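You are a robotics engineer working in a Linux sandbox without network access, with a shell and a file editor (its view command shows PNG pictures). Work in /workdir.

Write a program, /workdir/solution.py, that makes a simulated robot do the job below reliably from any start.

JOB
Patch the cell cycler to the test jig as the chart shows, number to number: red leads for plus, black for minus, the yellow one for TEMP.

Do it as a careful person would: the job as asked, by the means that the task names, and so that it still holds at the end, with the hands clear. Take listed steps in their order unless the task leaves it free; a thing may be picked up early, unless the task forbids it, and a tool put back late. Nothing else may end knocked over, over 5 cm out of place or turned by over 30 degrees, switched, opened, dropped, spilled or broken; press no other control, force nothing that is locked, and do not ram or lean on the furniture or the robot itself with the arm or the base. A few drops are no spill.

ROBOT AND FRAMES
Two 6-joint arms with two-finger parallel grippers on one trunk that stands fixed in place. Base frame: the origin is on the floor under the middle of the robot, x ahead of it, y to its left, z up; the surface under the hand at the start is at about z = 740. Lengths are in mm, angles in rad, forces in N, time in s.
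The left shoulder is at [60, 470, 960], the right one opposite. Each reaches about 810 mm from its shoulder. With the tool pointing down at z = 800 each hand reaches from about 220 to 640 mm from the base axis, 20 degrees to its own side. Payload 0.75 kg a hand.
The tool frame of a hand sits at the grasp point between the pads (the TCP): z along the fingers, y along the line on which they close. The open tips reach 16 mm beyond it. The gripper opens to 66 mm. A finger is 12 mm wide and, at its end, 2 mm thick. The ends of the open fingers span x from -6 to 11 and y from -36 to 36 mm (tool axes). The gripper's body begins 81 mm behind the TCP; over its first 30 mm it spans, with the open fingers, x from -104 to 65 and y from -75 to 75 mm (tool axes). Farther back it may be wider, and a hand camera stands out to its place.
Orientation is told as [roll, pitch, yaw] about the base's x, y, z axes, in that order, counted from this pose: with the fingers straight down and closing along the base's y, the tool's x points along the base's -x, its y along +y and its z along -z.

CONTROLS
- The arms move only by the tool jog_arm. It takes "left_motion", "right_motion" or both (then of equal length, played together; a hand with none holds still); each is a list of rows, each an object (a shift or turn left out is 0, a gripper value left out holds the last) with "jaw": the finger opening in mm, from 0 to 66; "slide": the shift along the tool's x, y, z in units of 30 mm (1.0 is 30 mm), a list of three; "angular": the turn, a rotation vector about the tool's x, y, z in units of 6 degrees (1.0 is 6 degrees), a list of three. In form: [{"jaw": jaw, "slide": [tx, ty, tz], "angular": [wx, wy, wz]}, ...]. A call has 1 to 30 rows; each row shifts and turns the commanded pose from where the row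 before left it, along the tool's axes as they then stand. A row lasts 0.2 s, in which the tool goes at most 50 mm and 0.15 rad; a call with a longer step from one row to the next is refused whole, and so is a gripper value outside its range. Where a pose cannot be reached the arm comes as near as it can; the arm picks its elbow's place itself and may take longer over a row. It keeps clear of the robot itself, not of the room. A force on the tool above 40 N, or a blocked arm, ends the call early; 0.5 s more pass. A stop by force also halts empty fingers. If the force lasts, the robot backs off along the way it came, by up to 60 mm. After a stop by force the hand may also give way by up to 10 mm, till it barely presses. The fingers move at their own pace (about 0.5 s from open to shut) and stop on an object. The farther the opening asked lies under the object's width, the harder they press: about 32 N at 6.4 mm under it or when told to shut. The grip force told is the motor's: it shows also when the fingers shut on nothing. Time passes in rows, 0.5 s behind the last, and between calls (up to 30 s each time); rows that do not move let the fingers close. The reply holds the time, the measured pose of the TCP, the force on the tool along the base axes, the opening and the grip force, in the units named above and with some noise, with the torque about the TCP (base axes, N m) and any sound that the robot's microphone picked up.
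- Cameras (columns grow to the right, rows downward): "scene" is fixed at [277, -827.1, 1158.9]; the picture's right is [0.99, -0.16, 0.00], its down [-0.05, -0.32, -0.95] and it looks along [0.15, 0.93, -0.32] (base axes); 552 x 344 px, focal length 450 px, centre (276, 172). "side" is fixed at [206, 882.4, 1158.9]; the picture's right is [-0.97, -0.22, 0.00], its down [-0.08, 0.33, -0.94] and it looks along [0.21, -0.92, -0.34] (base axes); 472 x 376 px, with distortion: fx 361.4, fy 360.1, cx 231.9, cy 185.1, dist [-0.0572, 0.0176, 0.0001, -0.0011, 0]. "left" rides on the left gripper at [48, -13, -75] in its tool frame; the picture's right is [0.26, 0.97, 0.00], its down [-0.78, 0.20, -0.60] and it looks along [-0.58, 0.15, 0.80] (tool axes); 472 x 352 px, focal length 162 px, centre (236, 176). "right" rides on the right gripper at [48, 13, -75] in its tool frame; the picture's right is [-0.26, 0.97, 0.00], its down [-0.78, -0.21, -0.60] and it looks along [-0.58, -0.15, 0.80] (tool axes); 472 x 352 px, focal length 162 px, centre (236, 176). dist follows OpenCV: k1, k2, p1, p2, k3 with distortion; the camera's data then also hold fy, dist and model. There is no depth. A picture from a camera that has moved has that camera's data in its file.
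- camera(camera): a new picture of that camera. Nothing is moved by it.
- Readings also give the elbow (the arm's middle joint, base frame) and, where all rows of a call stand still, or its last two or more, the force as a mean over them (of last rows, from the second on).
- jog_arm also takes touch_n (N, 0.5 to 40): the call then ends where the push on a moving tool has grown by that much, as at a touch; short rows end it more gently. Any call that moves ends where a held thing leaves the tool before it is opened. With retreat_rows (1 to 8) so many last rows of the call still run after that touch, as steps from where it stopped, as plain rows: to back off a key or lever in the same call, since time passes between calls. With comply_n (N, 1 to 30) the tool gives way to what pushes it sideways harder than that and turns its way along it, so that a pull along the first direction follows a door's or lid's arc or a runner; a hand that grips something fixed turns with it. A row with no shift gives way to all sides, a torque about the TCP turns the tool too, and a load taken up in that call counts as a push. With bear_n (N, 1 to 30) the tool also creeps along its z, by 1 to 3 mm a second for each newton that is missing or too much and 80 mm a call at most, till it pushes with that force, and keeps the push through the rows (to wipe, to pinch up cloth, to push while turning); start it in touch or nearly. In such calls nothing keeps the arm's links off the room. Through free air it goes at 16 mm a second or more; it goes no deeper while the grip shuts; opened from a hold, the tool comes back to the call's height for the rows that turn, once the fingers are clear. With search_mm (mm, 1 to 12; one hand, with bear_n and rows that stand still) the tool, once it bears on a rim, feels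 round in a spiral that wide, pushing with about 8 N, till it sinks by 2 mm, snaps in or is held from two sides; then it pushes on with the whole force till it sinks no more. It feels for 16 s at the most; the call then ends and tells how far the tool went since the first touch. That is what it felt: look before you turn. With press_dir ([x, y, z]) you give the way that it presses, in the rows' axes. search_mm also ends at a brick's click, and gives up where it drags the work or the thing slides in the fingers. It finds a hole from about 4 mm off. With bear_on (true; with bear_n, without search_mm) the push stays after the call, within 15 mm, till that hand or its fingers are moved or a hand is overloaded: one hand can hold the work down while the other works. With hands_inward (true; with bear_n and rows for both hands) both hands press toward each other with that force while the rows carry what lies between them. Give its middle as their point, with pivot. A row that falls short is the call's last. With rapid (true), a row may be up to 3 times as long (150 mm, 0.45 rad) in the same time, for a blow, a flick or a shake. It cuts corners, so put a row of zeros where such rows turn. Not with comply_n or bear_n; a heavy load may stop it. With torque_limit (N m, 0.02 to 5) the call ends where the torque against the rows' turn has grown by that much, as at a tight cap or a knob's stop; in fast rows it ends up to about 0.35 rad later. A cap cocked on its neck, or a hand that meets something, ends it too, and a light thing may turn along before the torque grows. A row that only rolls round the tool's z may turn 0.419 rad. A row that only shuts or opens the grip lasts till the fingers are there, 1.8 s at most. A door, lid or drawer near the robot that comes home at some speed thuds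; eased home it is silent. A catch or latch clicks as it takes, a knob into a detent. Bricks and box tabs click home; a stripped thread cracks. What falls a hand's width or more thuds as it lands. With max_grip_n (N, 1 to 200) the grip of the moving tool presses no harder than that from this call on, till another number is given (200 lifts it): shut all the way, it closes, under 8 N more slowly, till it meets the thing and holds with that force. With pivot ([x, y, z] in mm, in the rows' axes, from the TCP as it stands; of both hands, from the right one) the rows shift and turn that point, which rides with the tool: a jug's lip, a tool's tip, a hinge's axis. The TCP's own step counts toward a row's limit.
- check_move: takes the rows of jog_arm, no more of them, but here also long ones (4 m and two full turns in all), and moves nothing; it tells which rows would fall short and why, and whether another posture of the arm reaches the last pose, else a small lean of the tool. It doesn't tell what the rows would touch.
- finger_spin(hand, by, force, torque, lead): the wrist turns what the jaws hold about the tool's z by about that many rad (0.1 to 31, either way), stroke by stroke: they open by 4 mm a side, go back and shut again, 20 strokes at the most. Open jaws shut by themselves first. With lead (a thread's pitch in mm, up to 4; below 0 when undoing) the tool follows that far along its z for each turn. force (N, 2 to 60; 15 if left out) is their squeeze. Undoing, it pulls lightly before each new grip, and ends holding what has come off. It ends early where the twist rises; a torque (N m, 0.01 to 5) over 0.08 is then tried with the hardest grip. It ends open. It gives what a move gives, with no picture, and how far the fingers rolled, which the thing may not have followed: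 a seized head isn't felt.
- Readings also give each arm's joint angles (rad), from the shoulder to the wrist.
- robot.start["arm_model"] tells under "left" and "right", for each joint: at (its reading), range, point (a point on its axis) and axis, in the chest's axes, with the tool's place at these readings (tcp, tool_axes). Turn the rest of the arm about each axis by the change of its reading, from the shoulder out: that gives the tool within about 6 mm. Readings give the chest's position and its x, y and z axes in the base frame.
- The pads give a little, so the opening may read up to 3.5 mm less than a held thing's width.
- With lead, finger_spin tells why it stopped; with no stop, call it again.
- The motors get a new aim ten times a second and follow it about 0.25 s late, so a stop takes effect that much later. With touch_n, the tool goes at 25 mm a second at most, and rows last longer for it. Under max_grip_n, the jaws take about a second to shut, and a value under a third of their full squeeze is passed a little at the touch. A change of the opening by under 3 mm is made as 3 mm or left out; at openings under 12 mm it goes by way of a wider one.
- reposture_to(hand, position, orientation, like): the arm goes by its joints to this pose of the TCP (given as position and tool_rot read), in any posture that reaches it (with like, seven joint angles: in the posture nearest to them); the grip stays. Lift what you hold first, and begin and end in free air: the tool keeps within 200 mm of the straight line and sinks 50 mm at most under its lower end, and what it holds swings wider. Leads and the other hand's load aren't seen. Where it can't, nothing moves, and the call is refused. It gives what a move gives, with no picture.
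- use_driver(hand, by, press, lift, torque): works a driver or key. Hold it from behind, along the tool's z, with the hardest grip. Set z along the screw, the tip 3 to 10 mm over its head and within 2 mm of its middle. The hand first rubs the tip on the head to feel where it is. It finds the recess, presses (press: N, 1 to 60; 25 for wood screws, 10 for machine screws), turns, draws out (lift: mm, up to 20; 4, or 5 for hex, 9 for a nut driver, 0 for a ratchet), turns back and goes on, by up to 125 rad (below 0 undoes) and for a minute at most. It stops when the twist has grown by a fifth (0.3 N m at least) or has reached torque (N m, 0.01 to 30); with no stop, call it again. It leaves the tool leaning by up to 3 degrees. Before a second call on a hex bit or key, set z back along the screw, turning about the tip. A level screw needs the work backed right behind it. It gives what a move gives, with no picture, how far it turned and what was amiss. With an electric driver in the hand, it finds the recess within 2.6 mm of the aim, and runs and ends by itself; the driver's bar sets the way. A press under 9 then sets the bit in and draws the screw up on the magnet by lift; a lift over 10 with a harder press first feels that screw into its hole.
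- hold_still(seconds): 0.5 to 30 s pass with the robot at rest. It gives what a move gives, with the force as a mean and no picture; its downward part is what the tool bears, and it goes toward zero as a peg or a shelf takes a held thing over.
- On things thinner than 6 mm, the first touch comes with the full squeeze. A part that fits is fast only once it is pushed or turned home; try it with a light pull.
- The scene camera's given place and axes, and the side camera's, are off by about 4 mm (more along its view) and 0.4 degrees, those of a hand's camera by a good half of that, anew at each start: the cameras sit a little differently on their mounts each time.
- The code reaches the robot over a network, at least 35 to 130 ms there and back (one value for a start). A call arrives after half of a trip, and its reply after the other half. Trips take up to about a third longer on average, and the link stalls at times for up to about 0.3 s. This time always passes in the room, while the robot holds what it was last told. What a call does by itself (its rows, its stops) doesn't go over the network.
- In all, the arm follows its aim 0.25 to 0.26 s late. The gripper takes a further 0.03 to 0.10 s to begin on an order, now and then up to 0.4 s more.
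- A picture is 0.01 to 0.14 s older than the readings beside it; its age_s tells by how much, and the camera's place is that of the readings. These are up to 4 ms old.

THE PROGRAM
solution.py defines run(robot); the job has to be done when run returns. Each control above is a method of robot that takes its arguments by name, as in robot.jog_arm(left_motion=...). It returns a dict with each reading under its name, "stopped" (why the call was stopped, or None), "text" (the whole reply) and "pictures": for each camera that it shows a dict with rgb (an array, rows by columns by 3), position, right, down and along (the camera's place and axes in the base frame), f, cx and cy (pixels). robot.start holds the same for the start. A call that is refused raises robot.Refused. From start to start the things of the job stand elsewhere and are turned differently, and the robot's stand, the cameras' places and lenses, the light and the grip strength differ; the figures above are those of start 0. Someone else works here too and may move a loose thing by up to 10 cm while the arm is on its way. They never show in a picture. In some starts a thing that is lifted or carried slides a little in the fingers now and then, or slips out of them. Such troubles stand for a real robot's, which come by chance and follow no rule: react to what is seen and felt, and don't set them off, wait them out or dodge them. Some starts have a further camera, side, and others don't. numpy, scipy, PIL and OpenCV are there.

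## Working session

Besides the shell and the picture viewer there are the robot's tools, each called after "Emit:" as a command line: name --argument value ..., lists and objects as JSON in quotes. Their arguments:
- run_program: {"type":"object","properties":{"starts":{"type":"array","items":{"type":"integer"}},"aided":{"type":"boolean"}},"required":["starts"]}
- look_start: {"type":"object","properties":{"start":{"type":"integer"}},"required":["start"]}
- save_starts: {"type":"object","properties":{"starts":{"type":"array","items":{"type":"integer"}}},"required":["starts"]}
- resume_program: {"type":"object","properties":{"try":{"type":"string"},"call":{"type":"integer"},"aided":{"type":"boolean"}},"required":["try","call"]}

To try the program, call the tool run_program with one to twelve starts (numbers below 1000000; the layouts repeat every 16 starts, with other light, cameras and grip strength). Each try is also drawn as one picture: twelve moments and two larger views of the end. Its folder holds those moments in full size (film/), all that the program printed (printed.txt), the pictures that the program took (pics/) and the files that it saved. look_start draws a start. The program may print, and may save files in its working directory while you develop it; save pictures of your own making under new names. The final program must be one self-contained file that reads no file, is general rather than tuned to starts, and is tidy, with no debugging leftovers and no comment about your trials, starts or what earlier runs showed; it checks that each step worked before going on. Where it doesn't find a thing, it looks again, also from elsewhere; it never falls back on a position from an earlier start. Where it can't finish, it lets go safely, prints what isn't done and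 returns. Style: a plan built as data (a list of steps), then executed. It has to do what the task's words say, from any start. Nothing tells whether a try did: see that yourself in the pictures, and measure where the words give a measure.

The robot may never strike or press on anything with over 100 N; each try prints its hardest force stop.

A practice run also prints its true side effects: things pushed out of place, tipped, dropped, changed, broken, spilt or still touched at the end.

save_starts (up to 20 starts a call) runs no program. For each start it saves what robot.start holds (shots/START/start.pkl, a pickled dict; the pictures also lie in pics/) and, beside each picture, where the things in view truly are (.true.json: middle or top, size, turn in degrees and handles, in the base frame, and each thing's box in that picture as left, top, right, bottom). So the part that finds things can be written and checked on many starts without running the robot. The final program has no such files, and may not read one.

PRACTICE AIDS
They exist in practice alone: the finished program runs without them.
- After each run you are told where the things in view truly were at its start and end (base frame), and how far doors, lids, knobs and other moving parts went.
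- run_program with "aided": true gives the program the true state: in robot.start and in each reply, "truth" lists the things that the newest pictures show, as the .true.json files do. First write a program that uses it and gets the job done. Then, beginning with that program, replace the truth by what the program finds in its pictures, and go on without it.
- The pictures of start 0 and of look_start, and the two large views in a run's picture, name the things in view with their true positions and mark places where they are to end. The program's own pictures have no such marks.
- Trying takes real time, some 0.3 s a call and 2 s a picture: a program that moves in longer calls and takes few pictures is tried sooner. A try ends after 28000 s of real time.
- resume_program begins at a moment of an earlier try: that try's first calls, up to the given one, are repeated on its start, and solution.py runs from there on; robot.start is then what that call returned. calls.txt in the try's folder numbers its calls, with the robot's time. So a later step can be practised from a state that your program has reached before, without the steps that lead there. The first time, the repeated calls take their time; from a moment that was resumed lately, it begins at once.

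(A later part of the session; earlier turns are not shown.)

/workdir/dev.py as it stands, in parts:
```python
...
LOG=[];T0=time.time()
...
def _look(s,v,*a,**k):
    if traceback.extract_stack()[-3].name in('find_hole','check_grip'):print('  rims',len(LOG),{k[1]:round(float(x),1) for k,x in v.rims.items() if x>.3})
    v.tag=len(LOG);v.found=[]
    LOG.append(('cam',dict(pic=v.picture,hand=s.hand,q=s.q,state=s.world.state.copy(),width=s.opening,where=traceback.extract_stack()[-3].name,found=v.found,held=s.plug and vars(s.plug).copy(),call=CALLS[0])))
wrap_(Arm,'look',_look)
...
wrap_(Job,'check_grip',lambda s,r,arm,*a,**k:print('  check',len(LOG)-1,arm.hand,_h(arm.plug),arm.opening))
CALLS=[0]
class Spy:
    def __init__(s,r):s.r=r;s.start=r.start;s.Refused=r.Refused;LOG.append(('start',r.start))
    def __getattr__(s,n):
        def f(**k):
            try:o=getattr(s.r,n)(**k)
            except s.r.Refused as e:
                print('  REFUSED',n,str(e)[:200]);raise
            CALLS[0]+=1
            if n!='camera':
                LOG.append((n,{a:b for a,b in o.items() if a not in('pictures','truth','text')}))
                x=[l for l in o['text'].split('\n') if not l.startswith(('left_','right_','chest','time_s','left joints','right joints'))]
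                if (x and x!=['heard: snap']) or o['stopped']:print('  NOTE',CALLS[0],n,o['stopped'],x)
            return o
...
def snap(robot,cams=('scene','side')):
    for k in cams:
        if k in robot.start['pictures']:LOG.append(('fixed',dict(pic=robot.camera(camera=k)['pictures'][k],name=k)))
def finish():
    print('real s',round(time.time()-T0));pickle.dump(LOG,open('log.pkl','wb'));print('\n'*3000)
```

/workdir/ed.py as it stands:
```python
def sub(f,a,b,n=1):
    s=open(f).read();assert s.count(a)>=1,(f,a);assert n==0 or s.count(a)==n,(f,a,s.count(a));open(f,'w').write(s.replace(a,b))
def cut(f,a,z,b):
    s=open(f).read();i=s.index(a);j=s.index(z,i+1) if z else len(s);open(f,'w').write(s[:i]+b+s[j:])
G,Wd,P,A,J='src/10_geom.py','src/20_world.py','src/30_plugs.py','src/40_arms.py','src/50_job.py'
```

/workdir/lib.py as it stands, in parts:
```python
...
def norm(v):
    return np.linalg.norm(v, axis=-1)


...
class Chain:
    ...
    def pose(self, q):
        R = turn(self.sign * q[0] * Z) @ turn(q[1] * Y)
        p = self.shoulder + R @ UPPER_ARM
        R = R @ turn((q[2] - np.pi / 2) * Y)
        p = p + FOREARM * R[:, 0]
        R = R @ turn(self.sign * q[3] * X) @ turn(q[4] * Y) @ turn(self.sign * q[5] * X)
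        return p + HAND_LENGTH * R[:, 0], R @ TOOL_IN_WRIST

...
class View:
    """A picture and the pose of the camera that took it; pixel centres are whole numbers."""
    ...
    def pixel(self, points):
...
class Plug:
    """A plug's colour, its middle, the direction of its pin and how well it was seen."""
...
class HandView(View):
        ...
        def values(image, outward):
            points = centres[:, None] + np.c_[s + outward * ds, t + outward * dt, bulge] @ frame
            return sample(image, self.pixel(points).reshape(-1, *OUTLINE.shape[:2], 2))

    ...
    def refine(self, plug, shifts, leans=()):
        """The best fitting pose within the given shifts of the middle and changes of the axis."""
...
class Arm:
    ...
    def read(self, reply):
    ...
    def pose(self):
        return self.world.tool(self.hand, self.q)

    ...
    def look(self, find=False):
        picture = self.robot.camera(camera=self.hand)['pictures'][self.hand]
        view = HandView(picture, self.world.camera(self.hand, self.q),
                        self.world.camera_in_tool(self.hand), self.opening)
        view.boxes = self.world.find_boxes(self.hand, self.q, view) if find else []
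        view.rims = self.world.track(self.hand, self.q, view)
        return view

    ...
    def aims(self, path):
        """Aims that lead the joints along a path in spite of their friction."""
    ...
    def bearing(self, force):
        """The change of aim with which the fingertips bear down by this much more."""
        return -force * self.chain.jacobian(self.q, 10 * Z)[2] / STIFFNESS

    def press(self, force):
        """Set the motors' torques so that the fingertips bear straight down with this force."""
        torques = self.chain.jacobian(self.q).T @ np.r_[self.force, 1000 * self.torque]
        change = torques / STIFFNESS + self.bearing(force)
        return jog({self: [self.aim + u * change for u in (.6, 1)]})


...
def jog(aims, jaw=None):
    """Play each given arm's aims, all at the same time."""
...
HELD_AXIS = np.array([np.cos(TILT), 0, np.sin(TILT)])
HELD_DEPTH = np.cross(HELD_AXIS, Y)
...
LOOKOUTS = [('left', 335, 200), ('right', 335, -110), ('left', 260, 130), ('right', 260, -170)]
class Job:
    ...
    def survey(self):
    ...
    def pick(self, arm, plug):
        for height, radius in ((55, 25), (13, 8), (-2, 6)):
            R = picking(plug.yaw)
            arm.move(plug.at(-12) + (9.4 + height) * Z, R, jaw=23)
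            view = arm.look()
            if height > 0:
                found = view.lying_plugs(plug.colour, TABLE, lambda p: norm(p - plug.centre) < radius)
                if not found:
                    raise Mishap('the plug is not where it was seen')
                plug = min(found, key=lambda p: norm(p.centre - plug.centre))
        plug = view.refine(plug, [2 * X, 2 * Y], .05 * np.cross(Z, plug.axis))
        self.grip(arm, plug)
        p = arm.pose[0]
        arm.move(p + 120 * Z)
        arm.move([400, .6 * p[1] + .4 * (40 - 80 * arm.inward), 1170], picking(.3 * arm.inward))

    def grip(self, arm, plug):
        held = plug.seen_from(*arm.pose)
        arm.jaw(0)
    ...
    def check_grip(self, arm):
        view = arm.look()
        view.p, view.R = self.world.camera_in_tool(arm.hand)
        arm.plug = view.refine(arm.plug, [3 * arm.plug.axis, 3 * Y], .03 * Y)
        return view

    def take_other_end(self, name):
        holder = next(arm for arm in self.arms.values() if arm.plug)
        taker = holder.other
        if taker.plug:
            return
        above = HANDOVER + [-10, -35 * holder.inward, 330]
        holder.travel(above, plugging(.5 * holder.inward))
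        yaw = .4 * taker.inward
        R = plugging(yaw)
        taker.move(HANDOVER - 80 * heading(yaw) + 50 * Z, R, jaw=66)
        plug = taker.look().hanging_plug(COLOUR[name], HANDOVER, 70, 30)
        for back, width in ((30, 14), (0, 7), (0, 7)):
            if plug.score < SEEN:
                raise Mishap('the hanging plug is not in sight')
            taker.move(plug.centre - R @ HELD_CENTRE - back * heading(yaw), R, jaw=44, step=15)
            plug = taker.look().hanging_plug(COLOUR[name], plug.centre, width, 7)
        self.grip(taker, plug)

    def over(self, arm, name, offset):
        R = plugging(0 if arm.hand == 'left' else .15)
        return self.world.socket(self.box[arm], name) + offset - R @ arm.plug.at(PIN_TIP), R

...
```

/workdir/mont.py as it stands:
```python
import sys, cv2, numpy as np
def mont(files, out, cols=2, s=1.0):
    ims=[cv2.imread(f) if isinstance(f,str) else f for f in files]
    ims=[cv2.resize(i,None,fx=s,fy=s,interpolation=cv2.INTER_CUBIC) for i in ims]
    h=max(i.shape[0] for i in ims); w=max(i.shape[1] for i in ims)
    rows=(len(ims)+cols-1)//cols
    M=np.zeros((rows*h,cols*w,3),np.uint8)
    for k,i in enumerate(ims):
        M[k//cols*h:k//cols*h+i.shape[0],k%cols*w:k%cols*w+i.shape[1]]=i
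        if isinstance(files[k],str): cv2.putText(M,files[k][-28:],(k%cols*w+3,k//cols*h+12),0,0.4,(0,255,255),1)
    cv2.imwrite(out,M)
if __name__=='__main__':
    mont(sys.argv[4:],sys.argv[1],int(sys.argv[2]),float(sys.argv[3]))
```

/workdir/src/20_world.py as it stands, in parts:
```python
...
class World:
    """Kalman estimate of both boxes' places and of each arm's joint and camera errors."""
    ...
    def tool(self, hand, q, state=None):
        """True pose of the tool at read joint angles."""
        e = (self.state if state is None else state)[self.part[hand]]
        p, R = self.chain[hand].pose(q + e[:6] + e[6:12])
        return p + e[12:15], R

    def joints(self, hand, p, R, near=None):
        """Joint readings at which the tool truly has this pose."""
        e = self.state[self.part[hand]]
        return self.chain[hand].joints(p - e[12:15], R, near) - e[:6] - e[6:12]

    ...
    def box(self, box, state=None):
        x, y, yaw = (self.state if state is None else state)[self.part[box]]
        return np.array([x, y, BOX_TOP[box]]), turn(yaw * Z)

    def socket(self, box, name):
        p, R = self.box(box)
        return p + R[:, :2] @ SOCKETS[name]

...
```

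View /workdir/v/m.png

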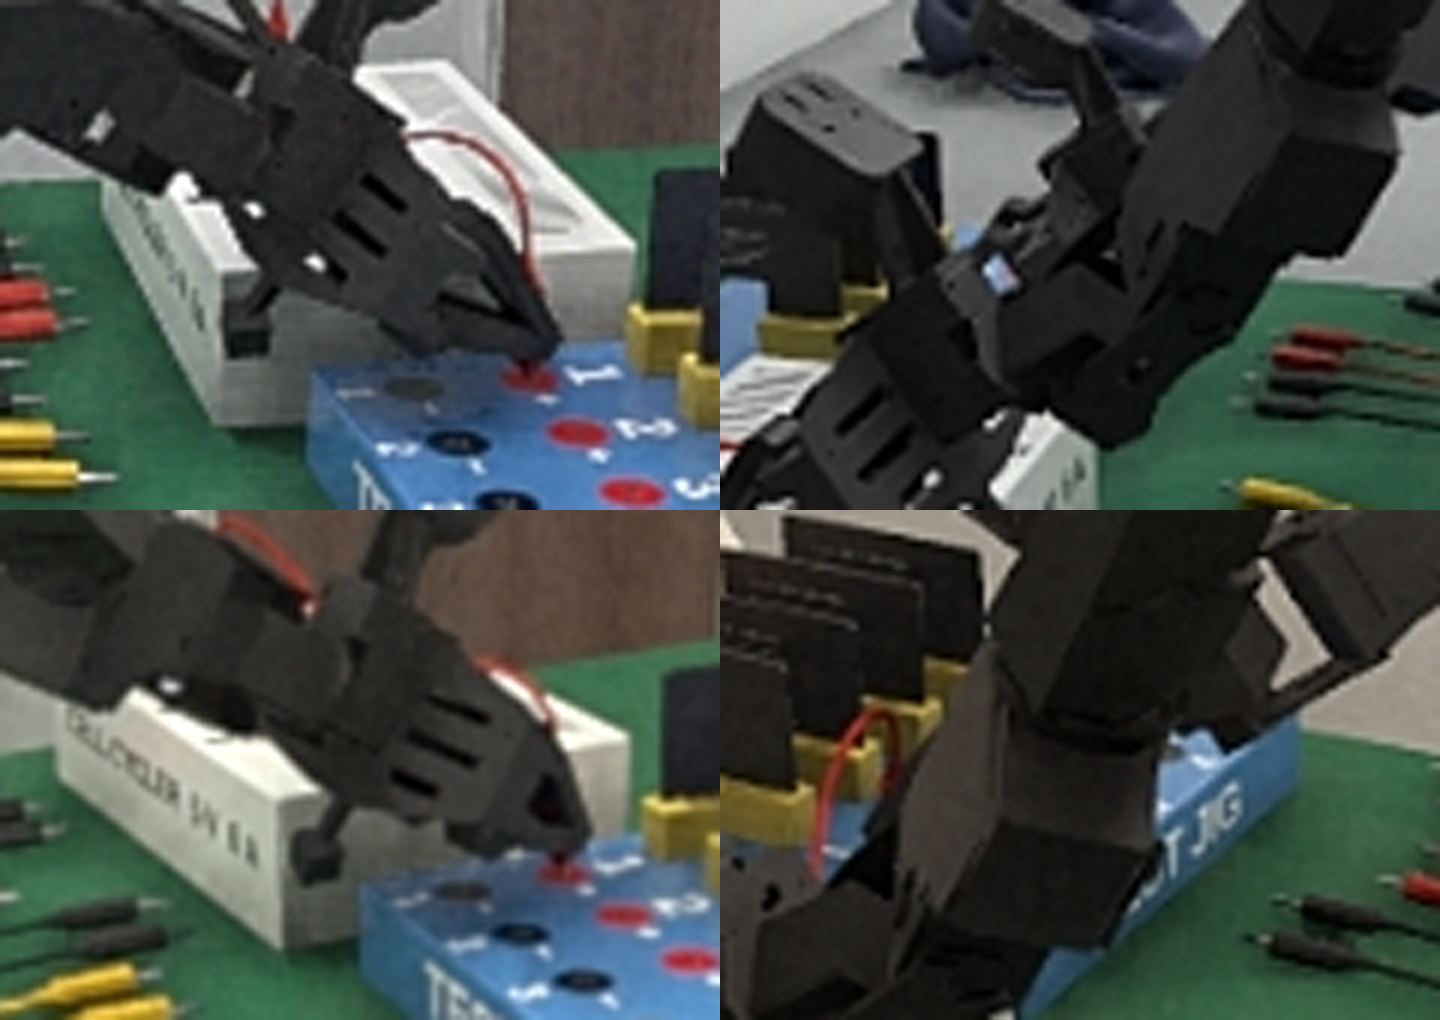

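```bash
cd /workdir && python - <<'E'
from ed import *
sub('dev.py',"""            CALLS[0]+=1
""","""            CALLS[0]+=1
            if o.get('truth') and n=='camera':TRUTH[:]=o['truth'] if isinstance(o['truth'],list) else [o['truth']]
""")
sub('dev.py',"CALLS=[0]\n","CALLS=[0];TRUTH=[];CP={}\n")
sub('dev.py',"call=CALLS[0])))","call=CALLS[0],truth=list(TRUTH))))")
sub('dev.py',"def finish():\n","""def truth(near,r=60):
    return [(t['name'][0],t['centre'],t.get('yaw'),t.get('tilt')) for t in TRUTH if 'plug' in t.get('name','') and norm(np.array(t['centre'])-near)<r]
def _plain(x):
    if isinstance(x,Plug):return ('PLUG',dict(vars(x)))
    if isinstance(x,Arm):return ('ARM',x.hand)
    if isinstance(x,dict):return {_plain(k):_plain(v) for k,v in x.items()}
    if isinstance(x,list):return [_plain(v) for v in x]
    return x
def _rich(x,j):
    if isinstance(x,tuple) and len(x)==2 and isinstance(x[0],str):
        if x[0]=='PLUG':
            p=Plug(None,None,None);vars(p).update(x[1]);return p
        if x[0]=='ARM':return j.arms[x[1]]
    if isinstance(x,dict):return {_rich(k,j):_rich(v,j) for k,v in x.items()}
    if isinstance(x,list):return [_rich(v,j) for v in x]
    return x
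def _parts(j):return dict(job=j,world=j.world,**j.arms)
def checkpoint(j):
    CP[CALLS[0]]=pickle.dumps({n:{k:_plain(v) for k,v in vars(o).items() if k not in('robot','world','arms','chain','other','view')} for n,o in _parts(j).items()})
def begin(robot):
    robot=Spy(robot)
    if 'RESUME' not in globals():return robot,Job(robot)
    start,cp,CALLS[0]=pickle.loads(zlib.decompress(RESUME))
    robot.start=start;LOG[0]=('start',start);j=Job(robot)
    for n,d in pickle.loads(cp).items():vars(_parts(j)[n]).update({k:_rich(v,j) for k,v in d.items()})
    return robot,j
def finish():
    pickle.dump(CP,open('cp.pkl','wb'))
""")
E
cat > mk.sh <<'E'
# mk.sh script [run call]
cd /workdir; cat src/[1-5]*.py > lib.py; cat src/*.py dev.py $1 > solution.py
[ -n "$2" ] && python - $2 $3 <<'F'
import sys,pickle,glob,zlib,numpy as np
r=glob.glob('runs/'+sys.argv[1]+'*')[0];s=pickle.load(open(r+'/log.pkl','rb'))[0][1];s.pop('truth',None)
for p in s['pictures'].values():p['rgb']=np.zeros((2,2,3),np.uint8)
c=int(sys.argv[2]);open('solution.py','a').write('\nRESUME=%r\n'%zlib.compress(pickle.dumps((s,pickle.load(open(r+'/cp.pkl','rb'))[c],c))))
F
python -c "import solution"
E
cat > r1.py <<'E'
LOOKOUTS[:]=LOOKOUTS[:1]
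_free=Job.free
Job.free=lambda s,p:_free(s,p)&(p[:,1]>100)
def run(robot):
  robot,j=begin(robot)
  try:
    j.survey()
    for name in '1+'.split():
        for st in (j.take_lead,j.take_other_end,j.carry,j.find_holes,j.push_home,j.let_go):
            print('==',name,st.__name__,CALLS[0]);checkpoint(j)
            try:st(name)
            finally:
                for a in j.arms.values():
                    if a.plug:
                        a.look();p,R=a.pose;print('  T',a.hand,p+R@a.plug.centre,57*(R@a.plug.axis)[:2],truth(p,40))
  except Exception:
    print(traceback.format_exc());snap(robot);print(TRUTH)
  finish()
E
sh mk.sh r1.py
```

```text
(no output)
```

Emit:
run_program --starts '[0,1]' --aided true

```text
start 0: the program ran to its end; ended at 77 s after 37 calls; force stops 1, the hardest at 40 N; side effects: none; picture: runs/012_start0/film.png
truly, at the start (base frame, mm): red lead middle [297.0, 329.0, 742.0]; red plug middle [412.0, 335.0, 746.0], turned 85.0 degrees; red plug middle [409.0, 302.0, 746.0], turned 85.0 degrees; black lead middle [304.0, 254.0, 742.0]; black plug middle [418.0, 265.0, 746.0], turned 88.0 degrees; black plug middle [417.0, 232.0, 746.0], turned 88.0 degrees; red lead middle [312.0, 187.0, 742.0]; red plug middle [425.0, 200.0, 746.0], turned 88.0 degrees; red plug middle [425.0, 167.0, 746.0], turned 88.0 degrees; black lead middle [284.0, 102.0, 742.0]; black plug middle [397.0, 129.0, 746.0], turned 97.0 degrees; black plug middle [397.0, 96.0, 746.0], turned 90.0 degrees; yellow lead middle [296.0, 57.0, 743.0]; yellow plug middle [407.0, 63.0, 746.0], turned 82.0 degrees; yellow plug middle [411.0, 29.0, 746.0], turned 84.0 degrees; red lead middle [312.0, -16.0, 742.0]
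truly, at the end (base frame, mm): red lead middle [297.0, 329.0, 742.0]; red plug middle [412.0, 335.0, 746.0], turned 85.0 degrees; red plug middle [409.0, 302.0, 746.0], turned 85.0 degrees; black lead middle [304.0, 254.0, 742.0]; black plug middle [418.0, 265.0, 746.0], turned 88.0 degrees; black plug middle [417.0, 232.0, 746.0], turned 88.0 degrees; red lead middle [312.0, 187.0, 742.0]; red plug middle [425.0, 200.0, 746.0], turned 88.0 degrees; red plug middle [425.0, 166.0, 746.0], turned 88.0 degrees; black lead middle [284.0, 102.0, 742.0]; black plug middle [397.0, 129.0, 746.0], turned 97.0 degrees; black plug middle [397.0, 96.0, 746.0], turned 90.0 degrees; yellow lead middle [296.0, 57.0, 743.0]; yellow plug middle [407.0, 63.0, 746.0], turned 82.0 degrees; yellow plug middle [411.0, 29.0, 746.0], turned 84.0 degrees; red lead middle [312.0, -16.0, 742.0]

start 1: the program ran to its end; ended at 77 s after 37 calls; force stops 1, the hardest at 40 N; side effects: patch red b is still touched; picture: runs/012_start1/film.png
truly, at the start (base frame, mm): red lead middle [312.0, 314.0, 742.0]; red plug middle [425.0, 330.0, 746.0], turned 90.0 degrees; red plug middle [425.0, 298.0, 746.0], turned 90.0 degrees; black lead middle [321.0, 259.0, 742.0]; black plug middle [436.0, 264.0, 746.0], turned 84.0 degrees; black plug middle [432.0, 231.0, 746.0], turned 84.0 degrees; red lead middle [273.0, 190.0, 742.0]; red plug middle [387.0, 198.0, 746.0], turned 86.0 degrees; red plug middle [385.0, 165.0, 746.0], turned 86.0 degrees; black lead middle [320.0, 120.0, 742.0]; black plug middle [434.0, 130.0, 746.0], turned 86.0 degrees; black plug middle [432.0, 97.0, 746.0], turned 86.0 degrees; yellow lead middle [291.0, 42.0, 742.0]; yellow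 plug middle [404.0, 61.0, 746.0], turned 91.0 degrees; yellow plug middle [405.0, 28.0, 746.0], turned 91.0 degrees; red lead middle [299.0, -20.0, 742.0]
truly, at the end (base frame, mm): red lead middle [312.0, 314.0, 742.0]; red plug middle [425.0, 330.0, 746.0], turned 90.0 degrees; red plug middle [425.0, 298.0, 746.0], turned 90.0 degrees; black lead middle [321.0, 259.0, 742.0]; black plug middle [436.0, 264.0, 746.0], turned 84.0 degrees; black plug middle [432.0, 231.0, 746.0], turned 84.0 degrees; red lead middle [274.0, 189.0, 742.0]; red plug middle [387.0, 198.0, 746.0], turned 86.0 degrees; red plug middle [386.0, 160.0, 746.0], turned 84.0 degrees; black lead middle [320.0, 120.0, 742.0]; black plug middle [434.0, 130.0, 746.0], turned 86.0 degrees; black plug middle [432.0, 97.0, 746.0], turned 86.0 degrees; yellow lead middle [291.0, 42.0, 742.0]; yellow plug middle [404.0, 61.0, 746.0], turned 91.0 degrees; yellow plug middle [405.0, 28.0, 746.0], turned 91.0 degrees; red lead middle [299.0, -20.0, 742.0]
```

```bash
cd /workdir && for r in runs/012*; do echo "#### $r"; grep -v '^$' $r/printed.txt | grep -v 'rims\|^     *\[' | cut -c1-600; done
```

```text
#### runs/012_start0
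== 1+ take_lead 22
  lying 26 [([433, 201, 746], -1, 1.16), ([432, 168, 746], 0, 1.14), ([419, 337, 746], -6, 1.21), ([416, 304, 746], -5, 1.19)]
  lying 28 [([432, 169, 746], -1, 1.23)]
  lying 30 [([432, 169, 746], -2, 1.22)]
  NOTE 33 jog_arm stopped in row 1 (left hand): the force on the tool passed its limit at 40 N (the readings are from after the stop); the commanded pose is now the measured one ['stops so far: 1, the hardest at 40 N', 'stopped in row 1 (left hand): the force on the tool passed its limit at 40 N (the readings are from after the stop); the commanded pose is now the measured one']
  NOTE 34 reposture_to None ['stops so far: 1, the hardest at 40 N']
  NOTE 35 reposture_to None ['stops so far: 1, the hardest at 40 N']
Traceback (most recent call last):
  File "solution.py", line 934, in run
    try:st(name)
        ~~^^^^^^
  File "solution.py", line 729, in take_lead
    return self.pick(arm, max(plugs, key=lambda p: p.score - .001 * abs(p.centre[1] - 40)))
           ~~~~~~~~~^^^^^^^^^^^^^^^^^^^^^^^^^^^^^^^^^^^^^^^^^^^^^^^^^^^^^^^^^^^^^^^^^^^^^^^
  File "solution.py", line 744, in pick
    self.grip(arm, plug)
    ~~~~~~~~~^^^^^^^^^^^
  File "solution.py", line 860, in g
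    r=f(s,*a,**k);after(s,r,*a,**k);return r
  File "solution.py", line 751, in grip
    arm.jaw(0)
    ~~~~~~~^^^
  File "solution.py", line 638, in jaw
    jog({self: [self.aim]}, opening)
    ~~~^^^^^^^^^^^^^^^^^^^^^^^^^^^^^
  File "solution.py", line 665, in jog
    reply = arm.note(arm.robot.jog_arm(**{key: some[first:first + 30] for key, some in rows.items()}))
  File "solution.py", line 612, in note
    raise Mishap(reply['stopped'] or 'a plug slipped from the fingers')
<run_path>.Mishap: stopped in row 1 (left hand): the force on the tool passed its limit at 40 N (the readings are from after the stop); the commanded pose is now the measured one
[{'name': 'red lead', 'centre': [297.0, 329.0, 742.0], 'corners': [[219.0, 324.0, 742.0], [385.0, 305.0, 746.0], [388.0, 337.0, 746.0], [221.0, 347.0, 742.0]], 'top_z': 746.0}, {'name': 'red plug', 'centre': [412.0, 335.0, 746.0], 'size': [12.0, 12.0, 52.0], 'yaw': 85.0, 'tilt': 90, 'foot_top_z': [740.0, 752.0]}, {'name': 'red plug', 'centre': [409.0, 302.0, 746.0], 'size': [12.0, 12.0, 52.0], 'yaw': 85.0, 'tilt': 90, 'foot_top_z': [740.0, 752.0]}, {'name': 'black lead', 'centre': [304.0, 254.0, 742.0], 'corners': [[227.0, 245.0, 742.0], [393.0, 233.0, 746.0], [394.0, 266.0, 746.0], [227.0, 26
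real s 44
#### runs/012_start1
== 1+ take_lead 22
  lying 26 [([423, 334, 746], 0, 1.18), ([423, 301, 746], 0, 1.16), ([384, 167, 746], -4, 1.14), ([386, 200, 746], -4, 1.16)]
  lying 28 [([383, 167, 746], -4, 1.22)]
  lying 30 [([384, 165, 746], -5, 1.23)]
  NOTE 33 jog_arm stopped in row 1 (left hand): the force on the tool passed its limit at 40 N (the readings are from after the stop); the commanded pose is now the measured one ['stops so far: 1, the hardest at 40 N', 'stopped in row 1 (left hand): the force on the tool passed its limit at 40 N (the readings are from after the stop); the commanded pose is now the measured one']
  NOTE 34 reposture_to None ['stops so far: 1, the hardest at 40 N']
  NOTE 35 reposture_to None ['stops so far: 1, the hardest at 40 N']
Traceback (most recent call last):
  File "solution.py", line 934, in run
    try:st(name)
        ~~^^^^^^
  File "solution.py", line 729, in take_lead
    return self.pick(arm, max(plugs, key=lambda p: p.score - .001 * abs(p.centre[1] - 40)))
           ~~~~~~~~~^^^^^^^^^^^^^^^^^^^^^^^^^^^^^^^^^^^^^^^^^^^^^^^^^^^^^^^^^^^^^^^^^^^^^^^
  File "solution.py", line 744, in pick
    self.grip(arm, plug)
    ~~~~~~~~~^^^^^^^^^^^
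  File "solution.py", line 860, in g
    r=f(s,*a,**k);after(s,r,*a,**k);return r
  File "solution.py", line 751, in grip
    arm.jaw(0)
    ~~~~~~~^^^
  File "solution.py", line 638, in jaw
    jog({self: [self.aim]}, opening)
    ~~~^^^^^^^^^^^^^^^^^^^^^^^^^^^^^
  File "solution.py", line 665, in jog
    reply = arm.note(arm.robot.jog_arm(**{key: some[first:first + 30] for key, some in rows.items()}))
  File "solution.py", line 612, in note
    raise Mishap(reply['stopped'] or 'a plug slipped from the fingers')
<run_path>.Mishap: stopped in row 1 (left hand): the force on the tool passed its limit at 40 N (the readings are from after the stop); the commanded pose is now the measured one
[{'name': 'red lead', 'centre': [312.0, 314.0, 742.0], 'corners': [[234.0, 326.0, 742.0], [234.0, 302.0, 742.0], [401.0, 298.0, 746.0], [401.0, 330.0, 746.0]], 'top_z': 746.0}, {'name': 'red plug', 'centre': [425.0, 330.0, 746.0], 'size': [12.0, 12.0, 52.0], 'yaw': 90.0, 'tilt': 90, 'foot_top_z': [740.0, 752.0]}, {'name': 'red plug', 'centre': [425.0, 298.0, 746.0], 'size': [12.0, 12.0, 52.0], 'yaw': 90.0, 'tilt': 90, 'foot_top_z': [740.0, 752.0]}, {'name': 'black lead', 'centre': [321.0, 259.0, 742.0], 'corners': [[243.0, 256.0, 742.0], [409.0, 234.0, 746.0], [412.0, 266.0, 746.0], [245.0, 27
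real s 46
```

```bash
cd /workdir && python - <<'E'
from dbg import *
ims=[]
for r in ('012_start0','012_start1'):
    L=pickle.load(open('runs/%s/log.pkl'%r,'rb'))
    for i,(t,o) in enumerate(L):
        if i>24 and t=='jog_arm':print(i,o['left_position'],o['left_tool_rot'],o['left_force'],o['left_wrist_torque'],o['left_grip_width'])
        if i>24 and t=='cam':
            W=World(L[0][1]);W.state=o['state'];p,R=W.tool('left',o['q']);print('   cam',p,R[:,2])
    F=[o for t,o in L if t=='fixed']
    for o in F[-2:]:
        v=View(o['pic']);u=v.pixel(np.array([410,167,746.])).astype(int);print(o['name'],u)
        im=np.asarray(o['pic']['rgb'])[...,::-1]
        a=-90 if o['name']=='scene' else -60
        ims.append(cv2.resize(im[u[1]-85:u[1]+25,u[0]+a:u[0]+a+150],None,fx=4,fy=4,interpolation=cv2.INTER_CUBIC))
mont(ims,'v/m1.png',2)
E
python show.py 012_start1 3 1.1 28 30 32
```

```text
25 [334.0, 205.4, 878.9] [-0.011, 0.566, -3.096] [-2.9, 3.6, 0.3] [0.06, -0.01, 0.05] 66.1
   cam [333.61 197.81 879.87] [ 0.54 -0.01 -0.84]
27 [422.5, 177.2, 809.0] [-0.016, 0.572, -3.107] [-4.1, 3.9, 2.6] [0.17, -0.02, 0.07] 22.9
   cam [421.57 169.26 810.05] [ 0.55 -0.01 -0.84]
29 [420.8, 178.1, 766.6] [-0.012, 0.58, -3.121] [1.6, -1.2, 2.1] [0.17, 0.02, 0.14] 22.9
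   cam [418.05 170.13 766.62] [ 0.54 -0.02 -0.84]
31 [424.3, 176.4, 756.0] [-0.005, 0.583, -3.124] [-10.0, 6.0, 10.0] [0.22, 0.08, 0.22] 23.2
   cam [421.12 168.47 755.84] [ 0.54 -0.03 -0.84]
33 [425.2, 177.3, 755.9] [-0.009, 0.586, -3.126] [-0.7, 0.1, 0.3] [-0.09, 0.05, -0.1] 10.4
scene [265 198]
side [214 244]
25 [331.3, 198.1, 873.5] [0.023, 0.534, -3.129] [-2.9, 4.6, 1.2] [0.0, 0.0, -0.01] 66.0
   cam [335.02 199.25 879.34] [ 0.54 -0.   -0.84]
27 [371.2, 168.2, 804.8] [0.023, 0.541, 3.096] [-2.9, 3.8, 1.6] [0.08, 0.01, 0.07] 22.8
   cam [373.92 167.96 809.94] [ 0.54 -0.04 -0.84]
29 [369.2, 167.3, 762.6] [0.023, 0.541, 3.082] [1.0, -1.3, 1.5] [0.08, -0.01, 0.13] 22.8
   cam [371.94 165.2  767.85] [ 0.54 -0.05 -0.84]
31 [369.6, 164.9, 753.8] [0.024, 0.55, 3.079] [-13.4, 12.1, 20.1] [0.34, 0.13, 0.27] 23.8
   cam [372.34 162.25 759.17] [ 0.55 -0.06 -0.83]
33 [371.9, 164.8, 753.9] [0.021, 0.555, 3.074] [1.6, -1.1, -3.2] [0.01, 0.01, -0.02] 19.5
scene [216 197]
side [212 255]
```

View /workdir/v/m1.png

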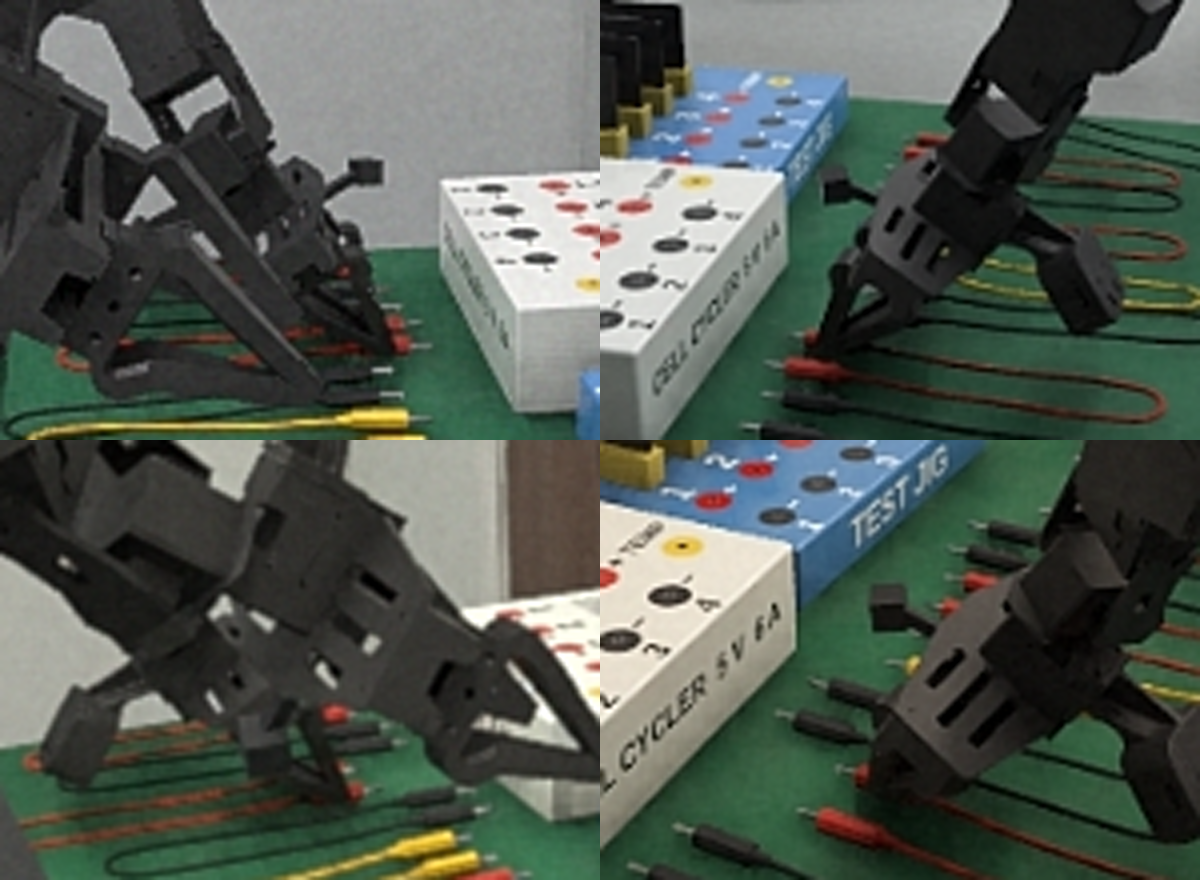

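View /workdir/v/m.png

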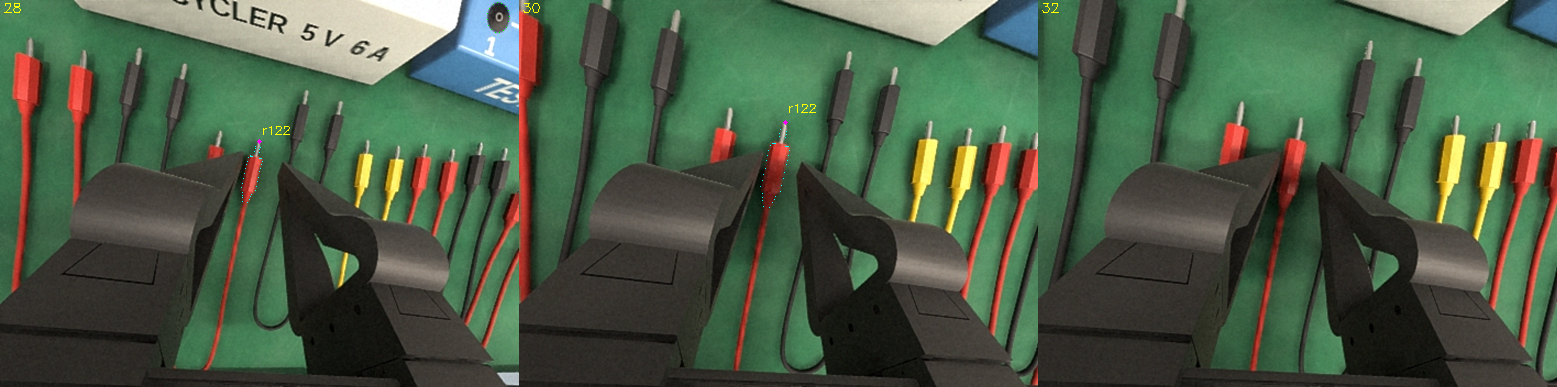

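```bash
cd /workdir && python - <<'E'
from ed import *
sub(J,"""        plug = view.refine(plug, [2 * X, 2 * Y], .05 * np.cross(Z, plug.axis))
        self.grip(arm, plug)
""","""        plug = view.refine(plug, [2 * X, 2 * Y], .05 * np.cross(Z, plug.axis))
        print('  down', arm.pose[0], arm.force)
        arm.press(-2)
        print('  eased', arm.pose[0], arm.force)
        self.grip(arm, plug)
        print('  shut', arm.pose[0], arm.force)
        arm.plug.centre += (8.5 - arm.plug.centre @ HELD_DEPTH) * HELD_DEPTH
""")
sub(J,"""        self.grip(taker, plug)
""","""        self.grip(taker, plug)
        taker.plug.centre -= 2 * HELD_DEPTH
""")
E
sh mk.sh r1.py
```

```text
(no output)
```

Emit:
run_program --starts '[0,1]' --aided true

```text
start 0: the program ran to its end; ended at 141 s after 88 calls; force stops 0; side effects: patch red a is still touched; patch red b is still touched; picture: runs/013_start0/film.png
truly, at the start (base frame, mm): red lead middle [297.0, 329.0, 742.0]; red plug middle [412.0, 335.0, 746.0], turned 85.0 degrees; red plug middle [409.0, 302.0, 746.0], turned 85.0 degrees; black lead middle [304.0, 254.0, 742.0]; black plug middle [418.0, 265.0, 746.0], turned 88.0 degrees; black plug middle [417.0, 232.0, 746.0], turned 88.0 degrees; red lead middle [312.0, 187.0, 742.0]; red plug middle [425.0, 200.0, 746.0], turned 88.0 degrees; red plug middle [425.0, 167.0, 746.0], turned 88.0 degrees; black lead middle [284.0, 102.0, 742.0]; black plug middle [397.0, 129.0, 746.0], turned 97.0 degrees; black plug middle [397.0, 96.0, 746.0], turned 90.0 degrees; yellow lead middle [296.0, 57.0, 743.0]; yellow plug middle [407.0, 63.0, 746.0], turned 82.0 degrees; yellow plug middle [411.0, 29.0, 746.0], turned 84.0 degrees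; red lead middle [312.0, -16.0, 742.0]
truly, at the end (base frame, mm): red lead middle [297.0, 329.0, 742.0]; red plug middle [412.0, 335.0, 746.0], turned 85.0 degrees; red plug middle [409.0, 302.0, 746.0], turned 85.0 degrees; black lead middle [304.0, 254.0, 742.0]; black plug middle [418.0, 265.0, 746.0], turned 88.0 degrees; black plug middle [417.0, 232.0, 746.0], turned 88.0 degrees; red lead middle [601.0, 145.0, 851.0]; red plug middle [577.0, 6.0, 801.0], turned -38.0 degrees; red plug middle [552.0, 277.0, 819.0], turned -81.0 degrees; black lead middle [284.0, 102.0, 742.0]; black plug middle [397.0, 129.0, 746.0], turned 97.0 degrees; black plug middle [397.0, 96.0, 746.0], turned 90.0 degrees; yellow lead middle [296.0, 57.0, 743.0]; yellow plug middle [407.0, 63.0, 746.0], turned 82.0 degrees; yellow plug middle [411.0, 29.0, 746.0], turned 84.0 degrees; red lead middle [312.0, -16.0, 742.0]

start 1: the program ran to its end; ended at 150 s after 92 calls; force stops 0; side effects: none; picture: runs/013_start1/film.png
truly, at the start (base frame, mm): red lead middle [312.0, 314.0, 742.0]; red plug middle [425.0, 330.0, 746.0], turned 90.0 degrees; red plug middle [425.0, 298.0, 746.0], turned 90.0 degrees; black lead middle [321.0, 259.0, 742.0]; black plug middle [436.0, 264.0, 746.0], turned 84.0 degrees; black plug middle [432.0, 231.0, 746.0], turned 84.0 degrees; red lead middle [273.0, 190.0, 742.0]; red plug middle [387.0, 198.0, 746.0], turned 86.0 degrees; red plug middle [385.0, 165.0, 746.0], turned 86.0 degrees; black lead middle [320.0, 120.0, 742.0]; black plug middle [434.0, 130.0, 746.0], turned 86.0 degrees; black plug middle [432.0, 97.0, 746.0], turned 86.0 degrees; yellow lead middle [291.0, 42.0, 742.0]; yellow plug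 middle [404.0, 61.0, 746.0], turned 91.0 degrees; yellow plug middle [405.0, 28.0, 746.0], turned 91.0 degrees; red lead middle [299.0, -20.0, 742.0]
truly, at the end (base frame, mm): red lead middle [312.0, 314.0, 742.0]; red plug middle [425.0, 330.0, 746.0], turned 90.0 degrees; red plug middle [425.0, 298.0, 746.0], turned 90.0 degrees; black lead middle [321.0, 259.0, 742.0]; black plug middle [436.0, 264.0, 746.0], turned 84.0 degrees; black plug middle [432.0, 231.0, 746.0], turned 84.0 degrees; red lead middle [597.0, 141.0, 845.0]; red plug middle [567.0, -1.0, 794.0], turned -34.0 degrees; red plug middle [552.0, 277.0, 819.0], turned -86.0 degrees; black lead middle [320.0, 120.0, 742.0]; black plug middle [434.0, 130.0, 746.0], turned 86.0 degrees; black plug middle [432.0, 97.0, 746.0], turned 86.0 degrees; yellow lead middle [291.0, 42.0, 742.0]; yellow plug middle [404.0, 61.0, 746.0], turned 91.0 degrees; yellow plug middle [405.0, 28.0, 746.0], turned 91.0 degrees; red lead middle [299.0, -20.0, 742.0]
```

```bash
cd /workdir && for r in runs/013*; do echo "#### $r"; grep -v '^$' $r/printed.txt | grep -v 'rims\|hang\|lying\|File\|\^\^\|^\[{' | cut -c1-300; done
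```

```text
#### runs/013_start0
== 1+ take_lead 22
  down [421.3 168.5 755.7] [-8.1  4.9  9.4]
  eased [421.6 168.3 755.7] [-1.   1.9  1. ]
  grip left (array([ 9.9,  0. ,  9.5, -0. ,  0.1]), 1.25) 10.4
  shut [423.2 167.7 756.9] [-0.9  1.6  0.2]
  T left [ 407.2  143.6 1159.1] [ 54.4 -17. ] [('r', [400.0, 141.0, 1160.0], 72.0, 89)]
== 1+ take_other_end 37
  grip right (array([14.2,  0. ,  6.2,  0. ,  0.1]), 1.38) 10.4
  T left [ 357.    72.5 1154.1] [ 0.2 -0.1] [('r', [348.0, 71.0, 1154.0], -111.0, 0)]
  T right [362.   46.8 836.6] [0.  0.4] [('r', [355.0, 44.0, 840.0], -27.0, 2)]
== 1+ carry 50
  T left [559.6 276.3 841.8] [ 0.1 -0.1] [('r', [551.0, 275.0, 842.0], -82.0, 0)]
  T right [588.8   7.  818.6] [ 0.1 -0.2] [('r', [579.0, 5.0, 820.0], -41.0, 1)]
== 1+ find_holes 56
  check 57 left (array([9.8, 1. , 8.5, 0.1, 0.1]), 0.87) 10.4
hop left [0. 0.] [0.3 2.4 1.1] [ 1.4  0.7 -4.5] [-0.2  1.9  7.7]
  check 61 right (array([12.7,  0.7,  4.2,  0.8,  0.1]), 0.9) 10.4
hop right [0. 0.] [0.6 2.6 4.6] [ 0.8 -0.3 -2.2] [ 6.2  7.3 -0.7]
    [ 0.5 -0.5 -3.5] [5.  5.4 4.2]
hop right [-1.  0.] [1.4 0.9 4.7] [-0.4  0.8 -1.2] [-8.9 -9.5 14.3]
    [-1.7 -0.4 -4.7] [-0.8 -3.1 10.7]
  T left [560.6 280.2 828. ] [0.2 0.1] [('r', [552.0, 277.0, 828.0], -81.0, 1)]
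  T right [585.7   9.  803.7] [-0.1  0.5] [('r', [576.0, 6.0, 804.0], -37.0, 7)]
== 1+ push_home 71
push left 10 [ 1.2  0.8 -7.6] [ 1.6 -0.8  6.9] False
push left 14 [ 1.5  0.7 -9.9] [ 2.5  1.4 13.9] False
push left 18 [  1.4   0.9 -10.5] [ 0.5 -2.1 16.1] False
push left 21 [  0.8   1.  -14.6] [ 4.  -1.1 16.3] True
push right 10 [-1.7 -0.2 -5.4] [-1.7 -4.3  9.5] False
push right 14 [-1.8 -0.6 -6.5] [-1.2 -0.1 13.9] False
push right 18 [-1.6 -0.7 -6.6] [-2.  -3.8 17.9] False
push right 21 [-1.6 -0.8 -6.8] [ 6.4  7.2 20.4] False
push right 24 [-1.6 -0.6 -6.9] [-2.5 -4.  23.4] False
push right 26 [-0.7 -0.5 -8.1] [ 1.9  3.2 25.8] False
push right 28 [-1.2 -0.5 -8.5] [-2.6 -4.7 27.5] False
  T left [560.4 280.4 818.8] [-0.9  0. ] [('r', [552.0, 277.0, 819.0], -81.0, 1)]
  T right [586.3   8.5 799.6] [-1.   1.6] [('r', [577.0, 6.0, 801.0], -38.0, 6)]
Traceback (most recent call last):
<run_path>.Mishap: the plug did not snap in
real s 193
#### runs/013_start1
== 1+ take_lead 22
  down [371.9 162.9 759.1] [-14.   12.8  21.2]
  eased [373.4 163.6 759.6] [-0.8  1.2 -0.3]
  grip left (array([10.3,  0. , 13.4, -0. ,  0.3]), 1.22) 10.2
  shut [373.9 164.  759.9] [-1.1  1.7 -0.2]
  T left [ 410.7  141.6 1158.3] [ 54.3 -17.4] [('r', [410.0, 137.0, 1154.0], 73.0, 89)]
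== 1+ take_other_end 37
  grip right (array([10.9,  0. ,  8.7,  0. ,  0.8]), 1.39) 10.2
  T left [ 357.8   74.3 1155.5] [ 0.2 -0. ] [('r', [358.0, 67.0, 1152.0], -112.0, 1)]
  T right [369.8  39.9 834.8] [ 0.4 -0.2] [('r', [369.0, 37.0, 838.0], -20.0, 1)]
== 1+ carry 50
  T left [551.3 281.7 839.5] [0.3 0.1] [('r', [555.0, 278.0, 840.0], -84.0, 0)]
  T right [568.2   3.4 823. ] [1.  0.5] [('r', [566.0, -1.0, 824.0], -34.0, 2)]
== 1+ find_holes 56
  check 57 left (array([ 9.4, -0.5,  8.5,  0.2,  0.3]), 0.85) 10.2
hop left [0. 0.] [ 2.2 -1.1  1.9] [ 2.  -1.6 -0.2] [ 3.9 -1.1 12.8]
    [ 2.  -1.6 -0. ] [ 0.6 -0.6 10.2]
hop left [-0.2  0. ] [-3.3  0.1  0.7] [-2.3 -0.6 -7.1] [-1.2 -1.9  4.9]
  check 65 right (array([ 9.5, -1.2,  6.6,  0.5,  0.8]), 0.83) 10.2
hop right [0. 0.] [-0.7  0.1  2. ] [-0.5  0.5 -0.3] [-5.4 -3.9 11.6]
    [-0.5  0.6 -0.4] [-6.8 -8.5 12.4]
hop right [ 1.  -0.2] [ 0.2 -0.6  2.9] [ 2.1 -0.7 -4.7] [-0.8 -5.3  7.8]
  T left [549.8 279.5 826.4] [-0.9  0.1] [('r', [553.0, 277.0, 826.0], -84.0, 3)]
  T right [568.4   1.9 804. ] [0.7 0.4] [('r', [566.0, -1.0, 804.0], -34.0, 3)]
== 1+ push_home 74
push left 10 [-2.  -0.9 -7.3] [-7.2  2.5 10.8] False
push left 14 [-2.  -1.1 -8.2] [-2.8  2.1 15.9] False
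push left 18 [-2.5 -0.7 -8.9] [ 2.2 -1.1 14.4] False
push left 21 [ -2.7  -0.7 -10.2] [-0.4 -0.4 19.4] False
push left 24 [ -3.7  -0.6 -14.4] [ 1.9 -0.7 19.2] True
push right 10 [ 1.7 -0.6 -7.3] [ 0.4  0.4 10.6] False
push right 14 [ 2.2 -0.6 -8.4] [-5.2 -8.5 15.8] False
push right 18 [ 2.  -0.6 -9. ] [ 0.   0.  16.7] False
push right 21 [ 2.2 -0.8 -9.6] [ 0.3  1.8 20.2] False
push right 24 [  2.3  -0.7 -10.1] [ 2.6  5.5 21.4] False
push right 26 [  1.5  -1.2 -15.7] [-3.1 -6.8 26.3] True
  T left [548.4 279.3 819.3] [-1.5  0.4] [('r', [552.0, 277.0, 819.0], -86.0, 0)]
  T right [568.    1.4 792.6] [-0.1  0.2] [('r', [566.0, -1.0, 794.0], -34.0, 3)]
== 1+ let_go 89
real s 207
```

```bash
cd /workdir && cat > e1.py <<'E'
def tr(j,a,name,tag=''):
    a.look();p,R=a.pose;print('  T',tag,a.hand,a.tip-j.world.socket(j.box[a],name),57*(R@a.plug.axis)[:2],a.force,truth(p,40))
def run(robot):
  robot,j=begin(robot);name='1+'
  try:
    for a,off in zip(j.arms.values(),([3,0,0],[-3,0,0])):
        j.check_grip(a)
        path=[j.world.joints(a.hand,*j.over(a,name,off+h*Z),a.q) for h in (7,7,5,3.5,2.5)]
        jog({a:a.aims(path)});aim=a.aim
        jog({a:[aim+a.bearing(f) for f in (2,4)]});tr(j,a,name,'before')
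        r=robot.jog_arm(**{a.hand+'_motion':[{}]*5},bear_n=20,search_mm=5,press_dir=HELD_AXIS.tolist());a.read(r)
        tr(j,a,name,'after')
  except Exception:
    print(traceback.format_exc())
  finish()
E
sh mk.sh e1.py 013_start0 56; sed -n '55,58p' runs/013_start0/calls.txt | cut -c1-200
```

```text
55 115.1 s camera
56 115.2 s camera
57 115.4 s camera
58 117.1 s jog_arm
```

Emit:
resume_program --try "013_start0" --call 56 --aided true

```text
start 0: the program ran to its end; ended at 133 s after 12 calls; force stops 0; side effects: patch red a is still touched; patch red b is still touched; picture: runs/014_start0/film.png
truly, at the start (base frame, mm): red lead middle [297.0, 329.0, 742.0]; red plug middle [412.0, 335.0, 746.0], turned 85.0 degrees; red plug middle [409.0, 302.0, 746.0], turned 85.0 degrees; black lead middle [304.0, 254.0, 742.0]; black plug middle [418.0, 265.0, 746.0], turned 88.0 degrees; black plug middle [417.0, 232.0, 746.0], turned 88.0 degrees; red lead middle [312.0, 187.0, 742.0]; red plug middle [425.0, 200.0, 746.0], turned 88.0 degrees; red plug middle [425.0, 167.0, 746.0], turned 88.0 degrees; black lead middle [284.0, 102.0, 742.0]; black plug middle [397.0, 129.0, 746.0], turned 97.0 degrees; black plug middle [397.0, 96.0, 746.0], turned 90.0 degrees; yellow lead middle [296.0, 57.0, 743.0]; yellow plug middle [407.0, 63.0, 746.0], turned 82.0 degrees; yellow plug middle [411.0, 29.0, 746.0], turned 84.0 degrees; red lead middle [312.0, -16.0, 742.0]
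truly, at the end (base frame, mm): red lead middle [297.0, 329.0, 742.0]; red plug middle [412.0, 335.0, 746.0], turned 85.0 degrees; red plug middle [409.0, 302.0, 746.0], turned 85.0 degrees; black lead middle [304.0, 254.0, 742.0]; black plug middle [418.0, 265.0, 746.0], turned 88.0 degrees; black plug middle [417.0, 232.0, 746.0], turned 88.0 degrees; red lead middle [605.0, 147.0, 846.0]; red plug middle [579.0, 7.0, 794.0], turned -39.0 degrees; red plug middle [552.0, 277.0, 819.0], turned -82.0 degrees; black lead middle [284.0, 102.0, 742.0]; black plug middle [397.0, 129.0, 746.0], turned 97.0 degrees; black plug middle [397.0, 96.0, 746.0], turned 90.0 degrees; yellow lead middle [296.0, 57.0, 743.0]; yellow plug middle [407.0, 63.0, 746.0], turned 82.0 degrees; yellow plug middle [411.0, 29.0, 746.0], turned 84.0 degrees; red lead middle [312.0, -16.0, 742.0]
```

```bash
cd /workdir && cat > last.sh <<'E'
# last.sh [exclude-regex]: printed text of the newest run(s)
cd /workdir; n=$(ls runs | tail -1 | cut -c1-3)
for r in runs/$n*; do echo "#### $r"; grep -v '^$' $r/printed.txt | grep -Ev "${1:-rims}|\^\^" | cut -c1-${2:-260}; done
E
sh last.sh rims 600
```

```text
#### runs/014_start0
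  check 1 left (array([10.2,  0.8,  8.5,  0.1,  0.1]), 0.85) 10.4
  T before left [ 4.4  0.3 -1. ] [0.1 0.2] [-2.9  1.5  3.4] [('r', [555.0, 277.0, 833.0], -82.0, 0)]
  NOTE 61 jog_arm stopped in row 5 (left hand): it sank and bears again, or is held from two sides; the commanded pose is now the measured one ['the left tool went since the first touch: [-3.7, 0.3, -14.5]', 'heard: snap', 'stopped in row 5 (left hand): it sank and bears again, or is held from two sides; the commanded pose is now the measured one']
  T after left [  2.9   0.1 -15.2] [ 2.5 -0.3] [-3.4 -0.9  3. ] [('r', [552.0, 277.0, 819.0], -82.0, 1)]
  check 7 right (array([12.9,  0.6,  4.2,  0.8,  0.1]), 0.9) 10.4
  T before right [ 1.1  0.2 -1.5] [0.5 0.5] [-2.5 -5.5 12.8] [('r', [579.0, 7.0, 807.0], -40.0, 2)]
  NOTE 67 jog_arm stopped in row 5 (right hand): it sank and bears again, or is held from two sides; the commanded pose is now the measured one ['the right tool went since the first touch: [0.3, 0.1, -13.4]', 'heard: snap', 'stopped in row 5 (right hand): it sank and bears again, or is held from two sides; the commanded pose is now the measured one']
  T after right [  1.5   0.5 -15. ] [0.1 0.6] [-2.   0.3  2.5] [('r', [579.0, 7.0, 794.0], -39.0, 1)]
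real s 114
```

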